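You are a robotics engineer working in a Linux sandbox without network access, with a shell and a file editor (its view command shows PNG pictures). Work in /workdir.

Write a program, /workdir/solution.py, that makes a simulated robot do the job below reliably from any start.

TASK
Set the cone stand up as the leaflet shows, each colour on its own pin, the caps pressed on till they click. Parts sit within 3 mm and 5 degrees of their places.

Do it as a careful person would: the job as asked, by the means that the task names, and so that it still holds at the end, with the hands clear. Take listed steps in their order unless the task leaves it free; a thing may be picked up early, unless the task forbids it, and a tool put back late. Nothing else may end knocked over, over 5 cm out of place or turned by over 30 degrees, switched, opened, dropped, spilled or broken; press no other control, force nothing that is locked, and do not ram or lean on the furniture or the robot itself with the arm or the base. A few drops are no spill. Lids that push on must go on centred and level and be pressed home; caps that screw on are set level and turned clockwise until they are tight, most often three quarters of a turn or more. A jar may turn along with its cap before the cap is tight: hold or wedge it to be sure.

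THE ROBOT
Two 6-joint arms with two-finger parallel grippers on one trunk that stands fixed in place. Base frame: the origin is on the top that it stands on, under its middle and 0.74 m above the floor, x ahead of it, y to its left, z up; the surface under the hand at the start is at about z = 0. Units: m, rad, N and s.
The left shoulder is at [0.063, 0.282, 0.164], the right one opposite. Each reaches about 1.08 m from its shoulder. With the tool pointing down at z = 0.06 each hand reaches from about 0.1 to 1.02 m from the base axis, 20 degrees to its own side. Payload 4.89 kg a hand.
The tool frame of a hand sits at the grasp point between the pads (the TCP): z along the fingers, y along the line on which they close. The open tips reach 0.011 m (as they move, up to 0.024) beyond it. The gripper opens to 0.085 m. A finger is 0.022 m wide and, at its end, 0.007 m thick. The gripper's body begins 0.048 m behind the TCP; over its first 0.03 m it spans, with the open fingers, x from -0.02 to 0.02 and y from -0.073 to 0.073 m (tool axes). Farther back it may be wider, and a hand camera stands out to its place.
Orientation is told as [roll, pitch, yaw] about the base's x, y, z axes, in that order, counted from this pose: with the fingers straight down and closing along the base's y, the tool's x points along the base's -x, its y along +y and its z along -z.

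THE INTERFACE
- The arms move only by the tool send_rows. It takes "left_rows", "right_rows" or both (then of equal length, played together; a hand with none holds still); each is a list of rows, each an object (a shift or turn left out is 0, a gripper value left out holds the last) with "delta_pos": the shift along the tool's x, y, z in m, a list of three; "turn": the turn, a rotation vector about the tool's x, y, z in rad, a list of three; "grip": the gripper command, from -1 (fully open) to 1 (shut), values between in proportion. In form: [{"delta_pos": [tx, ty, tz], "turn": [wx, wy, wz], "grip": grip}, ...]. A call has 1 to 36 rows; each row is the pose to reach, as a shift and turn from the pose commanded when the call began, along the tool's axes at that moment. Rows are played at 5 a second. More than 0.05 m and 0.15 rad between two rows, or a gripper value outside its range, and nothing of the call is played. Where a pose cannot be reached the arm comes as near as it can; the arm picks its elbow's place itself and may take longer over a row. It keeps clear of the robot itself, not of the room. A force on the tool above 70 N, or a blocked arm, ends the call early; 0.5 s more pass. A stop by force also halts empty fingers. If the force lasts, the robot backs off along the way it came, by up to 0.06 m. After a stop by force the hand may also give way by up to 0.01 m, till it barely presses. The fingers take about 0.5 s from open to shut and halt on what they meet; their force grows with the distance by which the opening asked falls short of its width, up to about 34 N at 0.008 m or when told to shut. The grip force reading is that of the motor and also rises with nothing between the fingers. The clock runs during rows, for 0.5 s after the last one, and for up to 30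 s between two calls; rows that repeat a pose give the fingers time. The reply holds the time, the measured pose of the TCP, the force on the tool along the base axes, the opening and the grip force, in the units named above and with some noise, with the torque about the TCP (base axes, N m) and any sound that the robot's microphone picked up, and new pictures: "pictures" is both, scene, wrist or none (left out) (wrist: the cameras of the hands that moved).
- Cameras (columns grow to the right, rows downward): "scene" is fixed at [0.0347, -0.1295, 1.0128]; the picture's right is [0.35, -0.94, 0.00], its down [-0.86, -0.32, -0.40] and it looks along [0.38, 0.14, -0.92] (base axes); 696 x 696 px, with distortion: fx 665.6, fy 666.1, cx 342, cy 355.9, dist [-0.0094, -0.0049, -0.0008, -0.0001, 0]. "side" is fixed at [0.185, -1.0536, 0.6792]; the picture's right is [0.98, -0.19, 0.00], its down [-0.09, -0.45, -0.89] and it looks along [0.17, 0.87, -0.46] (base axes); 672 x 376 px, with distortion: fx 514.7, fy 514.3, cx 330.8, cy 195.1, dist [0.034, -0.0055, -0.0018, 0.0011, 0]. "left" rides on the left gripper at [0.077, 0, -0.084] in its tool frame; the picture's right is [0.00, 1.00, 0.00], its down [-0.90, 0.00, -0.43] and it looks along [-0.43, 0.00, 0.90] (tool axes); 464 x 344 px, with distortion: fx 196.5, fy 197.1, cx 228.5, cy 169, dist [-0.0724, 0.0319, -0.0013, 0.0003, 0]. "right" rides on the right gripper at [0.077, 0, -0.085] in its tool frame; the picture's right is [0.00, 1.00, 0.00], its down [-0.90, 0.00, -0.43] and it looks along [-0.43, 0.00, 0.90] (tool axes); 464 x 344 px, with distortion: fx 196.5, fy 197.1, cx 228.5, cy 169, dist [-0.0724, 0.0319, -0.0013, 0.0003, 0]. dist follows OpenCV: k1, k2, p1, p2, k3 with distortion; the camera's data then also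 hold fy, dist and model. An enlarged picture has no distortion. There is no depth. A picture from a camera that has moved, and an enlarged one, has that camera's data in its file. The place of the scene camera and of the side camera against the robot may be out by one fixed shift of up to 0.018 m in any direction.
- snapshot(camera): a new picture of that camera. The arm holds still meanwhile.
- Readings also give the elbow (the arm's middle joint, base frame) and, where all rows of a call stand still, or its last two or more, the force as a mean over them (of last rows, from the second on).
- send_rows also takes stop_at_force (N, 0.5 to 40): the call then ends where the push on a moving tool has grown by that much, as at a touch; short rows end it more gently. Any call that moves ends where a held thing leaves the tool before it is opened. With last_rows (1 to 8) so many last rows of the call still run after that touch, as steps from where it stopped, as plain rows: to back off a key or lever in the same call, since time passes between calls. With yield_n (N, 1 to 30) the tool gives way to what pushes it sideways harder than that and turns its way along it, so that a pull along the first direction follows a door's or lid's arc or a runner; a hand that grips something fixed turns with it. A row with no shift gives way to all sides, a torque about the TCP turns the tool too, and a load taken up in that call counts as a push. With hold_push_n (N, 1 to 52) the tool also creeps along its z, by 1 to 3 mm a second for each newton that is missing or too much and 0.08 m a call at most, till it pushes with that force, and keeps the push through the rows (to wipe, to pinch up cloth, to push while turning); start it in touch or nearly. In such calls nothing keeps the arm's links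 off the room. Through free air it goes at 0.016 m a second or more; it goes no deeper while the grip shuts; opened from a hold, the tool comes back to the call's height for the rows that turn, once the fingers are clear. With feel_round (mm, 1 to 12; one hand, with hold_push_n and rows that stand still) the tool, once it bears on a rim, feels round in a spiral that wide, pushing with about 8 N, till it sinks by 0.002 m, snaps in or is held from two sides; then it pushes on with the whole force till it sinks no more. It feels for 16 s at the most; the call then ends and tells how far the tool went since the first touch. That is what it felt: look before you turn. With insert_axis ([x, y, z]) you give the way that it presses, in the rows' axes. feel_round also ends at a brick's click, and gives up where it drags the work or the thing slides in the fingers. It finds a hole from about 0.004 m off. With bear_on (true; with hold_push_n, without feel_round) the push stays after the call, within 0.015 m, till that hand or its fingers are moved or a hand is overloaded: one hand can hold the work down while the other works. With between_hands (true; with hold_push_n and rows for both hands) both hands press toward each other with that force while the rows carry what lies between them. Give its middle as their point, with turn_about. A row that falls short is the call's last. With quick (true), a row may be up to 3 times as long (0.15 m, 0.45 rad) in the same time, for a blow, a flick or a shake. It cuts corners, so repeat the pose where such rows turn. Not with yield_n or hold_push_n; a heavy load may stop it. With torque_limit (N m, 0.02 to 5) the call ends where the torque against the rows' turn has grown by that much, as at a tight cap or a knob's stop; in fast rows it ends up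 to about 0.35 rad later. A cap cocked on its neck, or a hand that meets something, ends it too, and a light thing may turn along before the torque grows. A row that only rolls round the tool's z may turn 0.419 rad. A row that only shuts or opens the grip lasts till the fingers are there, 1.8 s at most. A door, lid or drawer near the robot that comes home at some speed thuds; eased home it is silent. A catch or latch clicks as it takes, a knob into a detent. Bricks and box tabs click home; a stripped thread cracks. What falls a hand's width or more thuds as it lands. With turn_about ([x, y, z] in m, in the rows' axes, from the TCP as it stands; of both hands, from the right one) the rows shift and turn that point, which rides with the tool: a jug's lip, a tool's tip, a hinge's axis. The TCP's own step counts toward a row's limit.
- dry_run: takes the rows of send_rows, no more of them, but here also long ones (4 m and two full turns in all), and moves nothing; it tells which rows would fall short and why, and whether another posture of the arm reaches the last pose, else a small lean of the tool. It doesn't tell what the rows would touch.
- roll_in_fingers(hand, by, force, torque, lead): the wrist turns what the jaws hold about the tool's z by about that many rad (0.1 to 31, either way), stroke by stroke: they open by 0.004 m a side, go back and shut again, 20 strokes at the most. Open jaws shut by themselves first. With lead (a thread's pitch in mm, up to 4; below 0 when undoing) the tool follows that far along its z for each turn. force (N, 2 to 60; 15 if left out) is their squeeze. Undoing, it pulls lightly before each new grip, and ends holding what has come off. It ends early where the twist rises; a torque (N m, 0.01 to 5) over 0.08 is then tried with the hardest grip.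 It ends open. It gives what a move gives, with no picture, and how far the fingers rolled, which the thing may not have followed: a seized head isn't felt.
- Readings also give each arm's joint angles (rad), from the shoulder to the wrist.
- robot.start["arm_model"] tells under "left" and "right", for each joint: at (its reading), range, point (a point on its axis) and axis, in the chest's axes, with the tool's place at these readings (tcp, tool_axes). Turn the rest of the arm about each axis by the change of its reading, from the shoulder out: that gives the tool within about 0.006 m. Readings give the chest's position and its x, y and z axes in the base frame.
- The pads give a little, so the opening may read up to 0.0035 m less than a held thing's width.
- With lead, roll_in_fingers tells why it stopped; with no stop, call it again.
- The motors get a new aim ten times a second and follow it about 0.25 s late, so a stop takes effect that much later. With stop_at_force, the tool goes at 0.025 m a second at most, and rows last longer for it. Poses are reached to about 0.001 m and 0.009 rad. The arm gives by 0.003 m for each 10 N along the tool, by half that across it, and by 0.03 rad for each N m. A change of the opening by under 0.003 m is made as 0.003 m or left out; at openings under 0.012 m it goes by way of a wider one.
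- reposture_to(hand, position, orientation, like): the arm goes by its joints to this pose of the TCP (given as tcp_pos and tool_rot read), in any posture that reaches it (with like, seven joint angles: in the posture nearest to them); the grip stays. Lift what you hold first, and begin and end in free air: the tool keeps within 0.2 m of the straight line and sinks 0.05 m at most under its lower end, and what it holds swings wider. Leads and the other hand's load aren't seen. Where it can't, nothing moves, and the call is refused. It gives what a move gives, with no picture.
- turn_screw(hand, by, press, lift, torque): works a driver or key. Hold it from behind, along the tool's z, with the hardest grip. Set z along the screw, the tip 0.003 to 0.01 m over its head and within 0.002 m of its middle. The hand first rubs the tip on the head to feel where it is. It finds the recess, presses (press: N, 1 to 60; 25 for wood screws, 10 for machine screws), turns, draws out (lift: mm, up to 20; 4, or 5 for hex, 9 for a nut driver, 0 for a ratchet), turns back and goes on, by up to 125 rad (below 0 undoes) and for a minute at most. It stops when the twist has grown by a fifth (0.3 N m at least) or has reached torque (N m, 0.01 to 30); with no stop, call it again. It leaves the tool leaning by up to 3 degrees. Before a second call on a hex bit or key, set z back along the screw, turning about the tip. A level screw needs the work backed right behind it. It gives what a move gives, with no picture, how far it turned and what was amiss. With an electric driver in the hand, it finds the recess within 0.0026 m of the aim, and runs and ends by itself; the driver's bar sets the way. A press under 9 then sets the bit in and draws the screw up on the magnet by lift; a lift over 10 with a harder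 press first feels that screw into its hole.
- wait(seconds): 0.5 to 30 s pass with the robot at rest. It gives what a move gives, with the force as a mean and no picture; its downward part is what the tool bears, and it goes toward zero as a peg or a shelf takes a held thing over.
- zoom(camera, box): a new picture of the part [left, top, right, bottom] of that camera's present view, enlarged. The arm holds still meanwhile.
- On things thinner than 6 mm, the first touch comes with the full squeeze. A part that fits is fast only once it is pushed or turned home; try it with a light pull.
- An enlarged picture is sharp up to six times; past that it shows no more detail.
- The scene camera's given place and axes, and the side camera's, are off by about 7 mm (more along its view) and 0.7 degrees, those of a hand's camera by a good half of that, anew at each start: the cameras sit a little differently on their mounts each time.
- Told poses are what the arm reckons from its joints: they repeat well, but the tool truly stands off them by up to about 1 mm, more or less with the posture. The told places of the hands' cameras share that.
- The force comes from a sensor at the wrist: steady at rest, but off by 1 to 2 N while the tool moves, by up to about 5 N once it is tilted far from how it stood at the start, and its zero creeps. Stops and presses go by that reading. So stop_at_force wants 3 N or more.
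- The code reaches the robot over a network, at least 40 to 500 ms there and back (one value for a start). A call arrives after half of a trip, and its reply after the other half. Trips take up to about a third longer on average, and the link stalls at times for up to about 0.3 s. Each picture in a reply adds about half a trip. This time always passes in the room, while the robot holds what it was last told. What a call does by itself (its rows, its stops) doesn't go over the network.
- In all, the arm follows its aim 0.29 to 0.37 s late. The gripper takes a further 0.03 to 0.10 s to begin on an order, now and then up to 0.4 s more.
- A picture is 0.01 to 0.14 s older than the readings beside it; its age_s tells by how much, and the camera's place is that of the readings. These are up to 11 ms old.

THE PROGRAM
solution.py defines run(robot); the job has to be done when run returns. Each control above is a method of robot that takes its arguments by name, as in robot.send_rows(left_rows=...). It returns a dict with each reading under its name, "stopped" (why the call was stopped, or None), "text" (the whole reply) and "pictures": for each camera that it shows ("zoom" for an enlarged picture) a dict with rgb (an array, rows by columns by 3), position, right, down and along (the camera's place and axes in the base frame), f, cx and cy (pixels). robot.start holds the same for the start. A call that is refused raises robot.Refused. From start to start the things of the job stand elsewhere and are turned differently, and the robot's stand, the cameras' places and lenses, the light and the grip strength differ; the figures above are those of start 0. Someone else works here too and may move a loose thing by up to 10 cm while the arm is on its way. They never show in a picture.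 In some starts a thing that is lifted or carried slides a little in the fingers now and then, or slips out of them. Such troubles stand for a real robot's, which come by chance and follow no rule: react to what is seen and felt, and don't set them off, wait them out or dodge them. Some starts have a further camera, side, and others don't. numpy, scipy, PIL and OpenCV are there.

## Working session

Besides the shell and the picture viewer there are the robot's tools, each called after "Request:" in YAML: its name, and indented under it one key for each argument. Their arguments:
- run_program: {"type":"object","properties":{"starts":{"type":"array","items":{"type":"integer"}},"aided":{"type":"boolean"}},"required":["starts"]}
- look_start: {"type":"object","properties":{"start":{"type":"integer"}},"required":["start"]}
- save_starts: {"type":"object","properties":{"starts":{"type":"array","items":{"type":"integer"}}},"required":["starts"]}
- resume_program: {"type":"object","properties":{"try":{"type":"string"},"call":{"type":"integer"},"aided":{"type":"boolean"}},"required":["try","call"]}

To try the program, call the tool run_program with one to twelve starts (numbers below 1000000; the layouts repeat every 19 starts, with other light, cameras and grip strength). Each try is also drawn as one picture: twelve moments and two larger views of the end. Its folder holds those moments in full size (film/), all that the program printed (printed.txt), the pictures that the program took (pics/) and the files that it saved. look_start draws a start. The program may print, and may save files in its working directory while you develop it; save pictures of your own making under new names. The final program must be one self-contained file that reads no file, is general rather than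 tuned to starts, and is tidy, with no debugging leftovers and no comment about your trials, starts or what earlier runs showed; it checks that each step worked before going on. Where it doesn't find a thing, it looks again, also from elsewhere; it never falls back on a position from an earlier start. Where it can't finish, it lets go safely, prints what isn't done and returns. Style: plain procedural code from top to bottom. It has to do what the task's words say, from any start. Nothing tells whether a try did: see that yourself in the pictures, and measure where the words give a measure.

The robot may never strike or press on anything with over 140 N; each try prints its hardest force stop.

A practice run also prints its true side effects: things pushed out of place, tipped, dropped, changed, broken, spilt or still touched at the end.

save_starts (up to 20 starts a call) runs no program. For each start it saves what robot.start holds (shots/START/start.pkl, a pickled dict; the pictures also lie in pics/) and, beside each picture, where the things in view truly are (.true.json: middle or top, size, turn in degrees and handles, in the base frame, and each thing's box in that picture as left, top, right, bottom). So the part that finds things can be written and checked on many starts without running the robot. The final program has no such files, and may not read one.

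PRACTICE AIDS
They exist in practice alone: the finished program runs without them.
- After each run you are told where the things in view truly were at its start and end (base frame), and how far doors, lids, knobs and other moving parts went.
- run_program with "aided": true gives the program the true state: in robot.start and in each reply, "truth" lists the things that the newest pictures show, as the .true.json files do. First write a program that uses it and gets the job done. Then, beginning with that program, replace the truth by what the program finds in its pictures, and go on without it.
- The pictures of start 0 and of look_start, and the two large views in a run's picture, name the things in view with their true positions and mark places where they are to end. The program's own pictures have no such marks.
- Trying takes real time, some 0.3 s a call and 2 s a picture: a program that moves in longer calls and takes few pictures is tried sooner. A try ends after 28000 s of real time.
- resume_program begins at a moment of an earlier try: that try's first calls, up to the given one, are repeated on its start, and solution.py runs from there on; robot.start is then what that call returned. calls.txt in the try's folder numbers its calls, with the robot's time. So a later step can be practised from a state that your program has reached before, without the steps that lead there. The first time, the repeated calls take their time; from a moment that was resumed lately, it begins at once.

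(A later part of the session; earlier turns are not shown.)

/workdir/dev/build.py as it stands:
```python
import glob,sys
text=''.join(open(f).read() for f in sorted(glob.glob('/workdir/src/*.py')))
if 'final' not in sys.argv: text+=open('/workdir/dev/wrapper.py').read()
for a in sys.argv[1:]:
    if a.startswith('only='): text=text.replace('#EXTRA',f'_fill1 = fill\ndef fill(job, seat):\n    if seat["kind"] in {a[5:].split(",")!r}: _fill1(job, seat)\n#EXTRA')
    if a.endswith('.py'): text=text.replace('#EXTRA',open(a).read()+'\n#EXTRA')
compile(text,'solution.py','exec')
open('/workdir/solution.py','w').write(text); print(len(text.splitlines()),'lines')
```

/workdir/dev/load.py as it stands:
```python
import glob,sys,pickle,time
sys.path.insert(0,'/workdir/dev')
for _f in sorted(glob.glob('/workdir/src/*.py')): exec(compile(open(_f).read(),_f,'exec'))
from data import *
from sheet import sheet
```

```bash
cd /workdir; python3 dev/build.py only=mast,guide; cat shots/4/pics/*scene.true.json 2>/dev/null | head -c 3000; ls shots/4 shots/4/pics
```

```text
1740 lines
{"time_s": 0.0, "things": [{"name": "stand base", "centre": [0.353, 0.06, 0.073], "size": [0.25, 0.13, 0.146], "yaw": -90.0, "tilt": 0, "foot_top_z": [0.0, 0.146], "box": [218, 240, 392, 367]}, {"name": "cone holder", "centre": [0.168, 0.313, 0.021], "size": [0.05, 0.05, 0.041], "yaw": -170.0, "tilt": 0, "foot_top_z": [0.0, 0.041], "box": [98, 330, 130, 363]}, {"name": "red thread cone", "centre": [0.13, -0.241, 0.057], "size": [0.058, 0.058, 0.113], "yaw": -11.0, "tilt": 0, "foot_top_z": [0.0, 0.113], "box": [413, 478, 452, 512]}, {"name": "cone holder", "centre": [0.108, -0.034, 0.021], "size": [0.05, 0.05, 0.041], "yaw": -92.0, "tilt": 0, "foot_top_z": [0.0, 0.041], "box": [284, 449, 316, 481]}, {"name":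 "teal thread cone", "centre": [0.328, -0.318, 0.057], "size": [0.058, 0.058, 0.113], "yaw": -172.0, "tilt": 0, "foot_top_z": [0.0, 0.113], "box": [505, 375, 549, 421]}, {"name": "cone holder", "centre": [0.554, 0.046, 0.021], "size": [0.05, 0.05, 0.041], "yaw": 63.0, "tilt": 0, "foot_top_z": [0.0, 0.041], "box": [345, 185, 376, 218]}, {"name": "yellow thread cone", "centre": [0.406, -0.178, 0.057], "size": [0.058, 0.058, 0.113], "yaw": 143.0, "tilt": 0, "foot_top_z": [0.0, 0.113], "box": [438, 295, 477, 344]}, {"name": "square mast", "centre": [0.198, 0.138, 0.006], "size": [0.012, 0.012, 0.25], "yaw": 50.0, "tilt": 90, "foot_top_z": [0.0, 0.012], "box": [153, 329, 292, 413]}, {"name": "thread guide", "centre": [0.342, 0.25, 0.022], "size": [0.19, 0.025, 0.043], "yaw": 19.0, "tilt": 0, "foot_top_z": [0.0, 0.043], "box": [179, 208, 208, 318]}, {"name": "cone cap", "centre": [0.219, -0.094, 0.007], "size": [0.032, 0.032, 0.014], "yaw": -133.0, "tilt": 0, "foot_top_z": [0.0, 0.014], "box": [353, 403, 373, 424]}, {"name": "cone cap", "centre": [0.323, -0.171, 0.007], "size": [0.032, 0.032, 0.014], "yaw": 46.0, "tilt": 0, "foot_top_z": [0.0, 0.014], "box": [423, 362, 444, 384]}, {"name": "cone cap", "centre": [0.482, 0.003, 0.007], "size": [0.032, 0.032, 0.014], "yaw": -22.0, "tilt": 0, "foot_top_z": [0.0, 0.014], "box": [358, 239, 378, 259]}, {"name": "leaflet", "centre": [0.585, 0.36, 0.133], "size": [0.42, 0.193, 0.265], "yaw": -90.0, "tilt": 0, "foot_top_z": [0.0, 0.265], "box": [63, 24, 332, 214]}, {"name": "press spindle", "centre": [0.348, -0.45, 0.069], "size": [0.032, 0.032, 0.126], "yaw": -90.0, "tilt": 0, "foot_top_z": [0.006, 0.132], "box": [609, 399, 629, 424]}, {"name": "punch die", "centre": [0.238, -0.405, 0.015], "size": [0.034, 0.034, 0.029], "yaw": -90.0,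 "tilt": 0, "foot_top_z": [0.0, 0.029], "box": [547, 465, 572, 489]}, {"name": "cup die", "centre": [0.238, -0.48, 0.01], "size": [0.038, 0.038, 0.02], "yaw": -90.0, "tilt": 0, "foot_top_z": [0.0, 0.02], "box": [591, 483, 614, 511]}]}shots/4:
pics
start.pkl

shots/4/pics:
000_left.json
000_left.png
000_left.true.json
000_right.json
000_right.png
000_right.true.json
000_scene.json
000_scene.png
000_scene.true.json
000_side.json
000_side.png
000_side.true.json
```

Request:
run_program:
  starts: [4,25]

```text
start 4: the program ran to its end; ended at 430 s after 239 calls; force stops 0; side effects: none; picture: runs/011_start4/film.png
truly, at the start (base frame, m): stand base middle [0.353, 0.06, 0.073], turned -90.0 degrees; cone holder middle [0.168, 0.313, 0.021], turned -170.0 degrees; red thread cone middle [0.13, -0.241, 0.057], turned -11.0 degrees; cone holder middle [0.108, -0.034, 0.021], turned -92.0 degrees; teal thread cone middle [0.328, -0.318, 0.057], turned -172.0 degrees; cone holder middle [0.554, 0.046, 0.021], turned 63.0 degrees; yellow thread cone middle [0.406, -0.178, 0.057], turned 143.0 degrees; square mast middle [0.198, 0.138, 0.006], turned 50.0 degrees; thread guide middle [0.342, 0.25, 0.022], turned 19.0 degrees; cone cap middle [0.219, -0.094, 0.007], turned -133.0 degrees; cone cap middle [0.323, -0.171, 0.007], turned 46.0 degrees; cone cap middle [0.482, 0.003, 0.007], turned -22.0 degrees; leaflet middle [0.585, 0.36, 0.133], turned -90.0 degrees; press spindle middle [0.348, -0.45, 0.069], turned -90.0 degrees; punch die middle [0.238, -0.405, 0.015], turned -90.0 degrees; cup die middle [0.238, -0.48, 0.01], turned -90.0 degrees
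truly, at the end (base frame, m): stand base middle [0.353, 0.06, 0.073], turned -90.0 degrees; cone holder middle [0.168, 0.313, 0.021], turned -170.0 degrees; red thread cone middle [0.13, -0.241, 0.057], turned -11.0 degrees; cone holder middle [0.108, -0.034, 0.021], turned -92.0 degrees; teal thread cone middle [0.328, -0.318, 0.057], turned -172.0 degrees; cone holder middle [0.554, 0.046, 0.021], turned 63.0 degrees; yellow thread cone middle [0.406, -0.178, 0.057], turned 143.0 degrees; square mast middle [0.397, 0.06, 0.143], turned -90.0 degrees; thread guide middle [0.426, -0.015, 0.027], turned 42.0 degrees; cone cap middle [0.219, -0.094, 0.007], turned -133.0 degrees; cone cap middle [0.323, -0.171, 0.007], turned 46.0 degrees; cone cap middle [0.482, 0.004, 0.007], turned -22.0 degrees; leaflet middle [0.585, 0.36, 0.133], turned -90.0 degrees; press spindle middle [0.348, -0.45, 0.069], turned -90.0 degrees
the guide is not where it was; trying again
the guide slipped out of the left hand; trying again
no hand can get at the guide; trying again
no hand can get at the guide; trying again
no hand can get at the guide; trying again
no hand can get at the guide; trying again
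no hand can get at the guide; trying again
no hand can get at the guide; trying again
no hand can get at the guide; trying again
no hand can get at the guide; trying again
Not done: the guide could not be fitted

start 25: the program ran to its end; ended at 221 s after 168 calls; force stops 0; side effects: none; picture: runs/011_start25/film.png
truly, at the start (base frame, m): stand base middle [0.317, 0.009, 0.073], turned -177.0 degrees; cone holder middle [0.057, 0.128, 0.021], turned 4.0 degrees; red thread cone middle [0.265, -0.257, 0.057], turned 161.0 degrees; cone holder middle [0.222, 0.355, 0.021], turned -136.0 degrees; teal thread cone middle [0.462, -0.135, 0.057], turned -76.0 degrees; cone holder middle [0.215, 0.145, 0.021], turned -130.0 degrees; yellow thread cone middle [0.072, -0.095, 0.057], turned -169.0 degrees; square mast middle [0.143, 0.138, 0.006], turned 54.0 degrees; thread guide middle [0.349, 0.256, 0.022], turned -100.0 degrees; cone cap middle [0.169, -0.151, 0.007], turned -17.0 degrees; cone cap middle [0.109, -0.291, 0.007], turned 3.0 degrees; cone cap middle [0.171, -0.276, 0.007], turned 19.0 degrees; leaflet middle [0.518, 0.396, 0.133], turned -93.0 degrees
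truly, at the end (base frame, m): stand base middle [0.317, 0.009, 0.073], turned -177.0 degrees; cone holder middle [0.057, 0.128, 0.021], turned 4.0 degrees; red thread cone middle [0.265, -0.257, 0.057], turned 161.0 degrees; cone holder middle [0.222, 0.355, 0.021], turned -136.0 degrees; teal thread cone middle [0.462, -0.135, 0.057], turned -76.0 degrees; cone holder middle [0.215, 0.145, 0.021], turned -130.0 degrees; yellow thread cone middle [0.072, -0.095, 0.057], turned -169.0 degrees; square mast middle [0.32, -0.035, 0.143], turned -87.0 degrees; thread guide middle [0.32, -0.034, 0.265], turned 3.0 degrees; cone cap middle [0.169, -0.151, 0.007], turned -17.0 degrees; cone cap middle [0.109, -0.291, 0.007], turned 3.0 degrees; cone cap middle [0.171, -0.276, 0.007], turned 19.0 degrees; leaflet middle [0.518, 0.396, 0.133], turned -93.0 degrees; press spindle middle [0.298, -0.45, 0.069], turned -90.0 degrees
```

```bash
cd /workdir && cut -c1-200 runs/011_start25/dev.log; echo ------; cut -c1-200 runs/011_start4/dev.log | head -90
```

```text
[22|29] calib 8 sup 0.91 [-4.6  0.4  4.8]mm [ 3.1 -1.8 -3.6]mrad [-2.2  5.2 -2.6]mm [-3.4  4.3  6. ]mrad [319.1   9.8  -0.8]
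[42|63] calib 5 sup 0.94 [-3.9 -0.6  4.8]mm [ 3.7 -4.2 -2.8]mrad [-2.2  5.2 -2.6]mm [-3.4  4.3  6. ]mrad [318.2   9.8   0.1]
[63|90] calib 5 sup 0.94 [-3.9 -0.6  4.8]mm [ 3.7 -4.2 -2.8]mrad [-3.   5.  -2.6]mm [-2.1  5.6  7.4]mrad [318.5  10.3  -0.3]
[63|90] FILL mast pale [ 0. 44.] real 49s
[63|90]   plans [145.2 137.9   5.8] ['1.16 left 35 True']
[71|103]   m#0 mast 1.00/1 [-1.2  0.8 -0.1] [ 0  0 -2] 
[74|107]   m#1 mast 1.00/1 [-0.1 -0.1 -0.1] [ 0  0 -1] 
[79|114]   m#2 mast* 1.00/1 [0.2 1.5 0.5] [-2 -1  5] 
[84|123]   m#3 mast* 0.95/1 [ 0.1 -0.2 -0.2] [ 1  1 -1] 
[95|132]   m#4 base 0.78/13 [ 0.1  0.2 -0.2] [1 0 3] 
[96|132]   m#7 mast* 0.94/1 [ 0.4 -0.1 -0.5] [0 4 0] 
[102|139]   m#8 mast* 0.98/1 [ 0.1 -0.2 -0.1] [ 2  1 -3] 
[108|148]   down 8.0 stop=False F=[0.2, 0.7, 2.3] B[ 0.2 44.7 52.6]
[109|151]   down 28.6 stop=False F=[0.2, 1.2, 2.1] B[ 0.1 45.  23.7]
[110|154]   down 14.7 stop=True F=[1.0, 0.9, 2.9] B[-0.2 45.1 18.2]
[113|156]   m#9 mast 0.96/1 [ 0.5 -0.1 -0. ] [ 0 -4  0] B[-0.5 44.1 18. ]
[113|156] FILL guide pale [0. 0.] real 82s
[113|156]   plans [350.4 256.   15.5] ['0.60 left 0 True']
[120|163]   m#10 guide 1.00/1 [-0.7  0.6  0.1] [ 0  0 -5] 
[123|167]   m#11 guide 1.00/1 [-0.   0.1  0. ] [0 0 0] 
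[128|174]   m#12 guide* 0.96/1 [-0.2  0.8 -0. ] [0 7 2] 
[135|184]   m#13 guide* 0.92/1 [-1.2 -0.8  1.8] [  0 -15   4] 
[145|193]   m#14 mast 0.69/13 [ 2.   0.2 -0.4] [ 0 -2 -5] B[-2.5 44.  17.6]
[146|193]   m#16 guide* 0.92/1 [ 0.4 -0.   0.3] [0 3 1] 
[152|199]   m#17 guide* 0.91/1 [0.1 0.3 0.3] [ 0  3 -1] 
[158|208]   down 8.0 stop=False F=[0.0, 0.1, -0.2] B[ -0.9  44.  260.8]
[159|210]   down 12.3 stop=False F=[0.0, 0.6, 0.2] B[ -0.7  43.7 248.6]
[160|213]   down 15.1 stop=True F=[-0.1, 0.5, 0.9] B[ -0.5  43.7 241. ]
[163|215]   m#18 guide 0.96/1 [-1.2 -0.5 -0.4] [  1 -17   6] B[ -0.   44.5 242.2]
[168|221] END real 119s
------
[22|38] calib 8 sup 0.89 [ 0.3 -0.7 -5.6]mm [1.4 6.  0.4]mrad [ 1.9  0.5 -4.5]mm [ 0.5 -5.2 -6.2]mrad [352.6  60.9  -1. ]
[39|75] calib 5 sup 0.94 [ 0.6 -1.6 -4.8]mm [2.  4.5 2.9]mrad [ 1.9  0.5 -4.5]mm [ 0.5 -5.2 -6.2]mrad [353.1  61.2  -0.8]
[58|108] calib 5 sup 0.91 [ 0.6 -1.6 -4.8]mm [2.  4.5 2.9]mrad [ 2.1 -0.5 -4.6]mm [ 0.7 -4.  -5.1]mrad [351.8  61.7  -0.9]
[58|108] FILL mast pale [ 0. 44.] real 50s
[58|108]   plans [198.1 139.3   5.8] ['0.32 left 45 True']
[66|124]   m#0 mast 1.00/1 [ 0.4 -1.3 -0.1] [ 0  0 -5] 
[69|131]   m#1 mast 1.00/1 [ 0.1  0.2 -0.1] [0 0 0] 
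[74|140]   m#2 mast* 1.00/1 [-0.3  0.5  0.7] [-1 -3  1] 
[79|151]   m#3 mast* 0.86/1 [ 0.5 -0.7 -0.3] [ 4  4 -4] 
[90|165]   m#4 base 0.90/1 [ 1.3 -0.5 -0.4] [-1 -1 -3] 
[91|165]   m#7 mast* 0.96/1 [-0.2 -0.   0.2] [ 0 -1  0] 
[97|173]   m#8 mast* 0.95/1 [ 0.7  0.1 -0.3] [-1  5  1] 
[103|184]   down 8.0 stop=False F=[0.2, -0.8, 0.5] B[ 0.6 43.4 51.8]
[104|188]   down 27.8 stop=False F=[0.2, -0.7, 0.7] B[ 0.7 43.5 23.7]
[105|191]   down 14.7 stop=True F=[-0.1, -0.6, 1.2] B[ 0.9 43.3 17.5]
[108|195]   m#9 mast 0.95/1 [-0.3 -0.1 -0. ] [ 2 -1  2] B[ 0.1 43.7 18. ]
[108|195] FILL guide pale [0. 0.] real 86s
[108|195]   plans [342.1 250.6  15.3] ['0.57 left 0 True']
[115|207]   m#10 guide 1.00/1 [ 0.3  0.6 -0. ] [ 0  0 -4] 
[118|213]   m#11 guide 0.16/7 [-1.4  3.  -0. ] [ 0  0 45] 
[119|216]   LOSE guide [342.4 251.2  15.2]
[119|216] SETBACK in pick the guide is not where it was
[127|226]   search #12 guide [383.4 303.8  15.3] up 1.00
[134|236]   search #14 guide [383.4 304.3  15.1] up 1.00
[134|236]   plans [383.4 304.3  15.1] ['0.66 left 20 True']
[139|243]   m#17 guide 1.00/1 [ 0.2 -0.1 -0.1] [0 0 0] 
[142|250]   m#18 guide 1.00/1 [-0.3 -0.1  0.1] [0 0 0] 
[147|258]   m#19 guide* 0.98/1 [-0.2  1.6  0.4] [ 1 -1  1] 
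[152|265]   reply stopped in row 6 (left hand): the held thing left the tool; the commanded pose is now the  thud [0.0, 0.2, -1.0] [0.4086, 0.2333, 0.3821] 0.0
[152|267]   LOSE guide [406.2 235.8 357. ]
[152|267] SETBACK in play the guide slipped out of the left hand
[159|275]   search #20 guide [395.2 322.3  19.6] up -0.67
[166|289]   search #22 guide [394.8 321.1  12.1] up -0.06
[166|289]   plans [394.8 321.1  12.1] ['1.97 left 3 True']
[172|307]   m#25 guide 0.83/3 [-0.1 -0.8 -0.1] [ 0  0 -2] 
[175|313]   m#26 guide 0.81/1 [ 0.2  0.1 -0. ] [0 0 1] 
[180|322]   m#27 guide* 0.95/1 [ 0.2 -0.8  1.2] [  0 -46  -3] 
[186|336]   m#28 guide* 0.89/1 [-0.8  1.3 -0.2] [-4 -3  2] 
[196|350]   m#29 mast 0.80/13 [-1.  -0.6 -0.5] [-4 -2 18] B[ 0.6 42.7 17.5]
[197|350]   m#31 guide* 0.89/1 [-0.4 -0.3  0.6] [-1  0 -3] 
[203|358]   m#32 guide* 1.00/1 [ 0.  -0.4 -0.3] [ 2 -2 -1] 
[209|369]   down 8.0 stop=False F=[-2.1, -1.9, 0.7] B[  0.5  41.9 261.6]
[210|371]   down 13.1 stop=False F=[-1.1, -2.0, 0.7] B[  0.5  41.8 248.2]
[211|374]   down 14.7 stop=True F=[-1.9, -2.8, 2.4] B[ -0.   41.6 243.6]
[214|377]   m#33 guide 0.04/13 [-0.1 -0.   1.7] [0 0 0] B[  0.3  41.9 244.2]
[214|377]   LOSE guide [395.   60.9 256.6]
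[218|382]   reply None thud [-0.5, -0.1, 0.1] [0.3143, 0.1201, 0.3796] 0.0848
[223|393]   search #34 guide [422.9 -13.9   8.1] up 0.98
[234|416]   search #36 guide [422.  -11.9   8.4] up 0.98
[234|416]   plans [422.  -11.9   8.4] []
[234|416] SETBACK in pick no hand can get at the guide
[234|416]   plans [422.  -11.9   8.4] []
[234|416] SETBACK in pick no hand can get at the guide
[234|416]   plans [422.  -11.9   8.4] []
[234|416] SETBACK in pick no hand can get at the guide
[234|416]   plans [422.  -11.9   8.4] []
[234|416] SETBACK in pick no hand can get at the guide
[234|416]   plans [422.  -11.9   8.4] []
[234|416] SETBACK in pick no hand can get at the guide
[234|416]   plans [422.  -11.9   8.4] []
[234|416] SETBACK in pick no hand can get at the guide
[234|416]   plans [422.  -11.9   8.4] []
[234|416] SETBACK in pick no hand can get at the guide
[234|416]   plans [422.  -11.9   8.4] []
[234|416] SETBACK in pick no hand can get at the guide
[234|416] SETBACK in fill the guide could not be fitted
[239|430] END real 206s
```

```bash
cd /workdir && cat dev/show.py dev/cases.py dev/sheet.py; python3 dev/show.py 011_start4 4-9,20-24,29-37
```

```text
import sys,glob,pickle,cv2,numpy as np
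sys.path.insert(0,'/workdir/dev'); from sheet import sheet
d=sorted(glob.glob(f'/workdir/runs/{sys.argv[1]}*'))[0]
L=pickle.load(open(d+'/log.pkl','rb'))
idx=[i for a in sys.argv[2].split(',') for i in (range(int(a.split('-')[0]),int(a.split('-')[1])+1) if '-' in a else [int(a)])]
n=len(idx); cols=min(n,3) if n<=6 else 4
sheet([cv2.imdecode(L['shots'][i],1)[:,:,::-1] for i in idx],cols,'/workdir/view/a.png',(464,348) if n<=6 else (360,270))
exec(open('/workdir/dev/load.py').read())
import zlib
np.set_printoptions(precision=1,suppress=True,linewidth=170)
_L={}
def runlog(run):
    if run not in _L: _L[run]=pickle.load(open(sorted(glob.glob(f'/workdir/runs/{run}*'))[0]+'/log.pkl','rb'))
    return _L[run]
def unpack(blob):
    job,part,pics,a=pickle.loads(zlib.decompress(blob))
    for p in job['parts']: p['model']=MODELS[p['kind']]
    job.setdefault('random',np.random.default_rng(0))
    for p in pics:
        p['rgb']=p['rgb'].astype(np.float32); p['smooth']=cv2.GaussianBlur(22*np.sqrt(p['rgb']+10),(0,0),0.8)
    return job,part,pics,a
def case(run,n):
    return unpack([c for c in runlog(run)['cases'] if c[1]==n][-1][2])
def draw(job,part,pic,at,text='',scale=1):
    im=np.ascontiguousarray(cv2.resize(pic['rgb'].clip(0,255).astype(np.uint8),None,fx=scale,fy=scale,interpolation=cv2.INTER_CUBIC))
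    if at is not None:
        for u in visible_edges(job,pic,part,at)[1]: cv2.circle(im,(int(((u[0]+.5)*scale-.5)*8),int(((u[1]+.5)*scale-.5)*8)),6,(0,255,0),-1,cv2.LINE_AA,3)
    cv2.putText(im,text,(4,16),0,0.5,(255,0,255),1,cv2.LINE_AA); return im
def diff(a,b,axes=np.eye(3)): return f"{axes.T@(b[:3,3]-a[:3,3])*1e3}mm {axes.T@turn_vector(b[:3,:3]@a[:3,:3].T)*1e3}mrad"
import pickle,sys,cv2,numpy as np
def sheet(ims,cols,path,size=(464,348)):
    ims=[cv2.resize(i,size,interpolation=cv2.INTER_AREA) for i in ims]
    while len(ims)%cols: ims.append(np.zeros_like(ims[0]))
    cv2.imwrite(path,np.vstack([np.hstack(ims[i:i+cols]) for i in range(0,len(ims),cols)])[:,:,::-1])
if __name__=='__main__':
    L=pickle.load(open(sys.argv[1],'rb'))
    idx=[int(x) for x in sys.argv[2].split(',')]
    sheet([L[i]['rgb'] for i in idx],3,'view/a.png')
```

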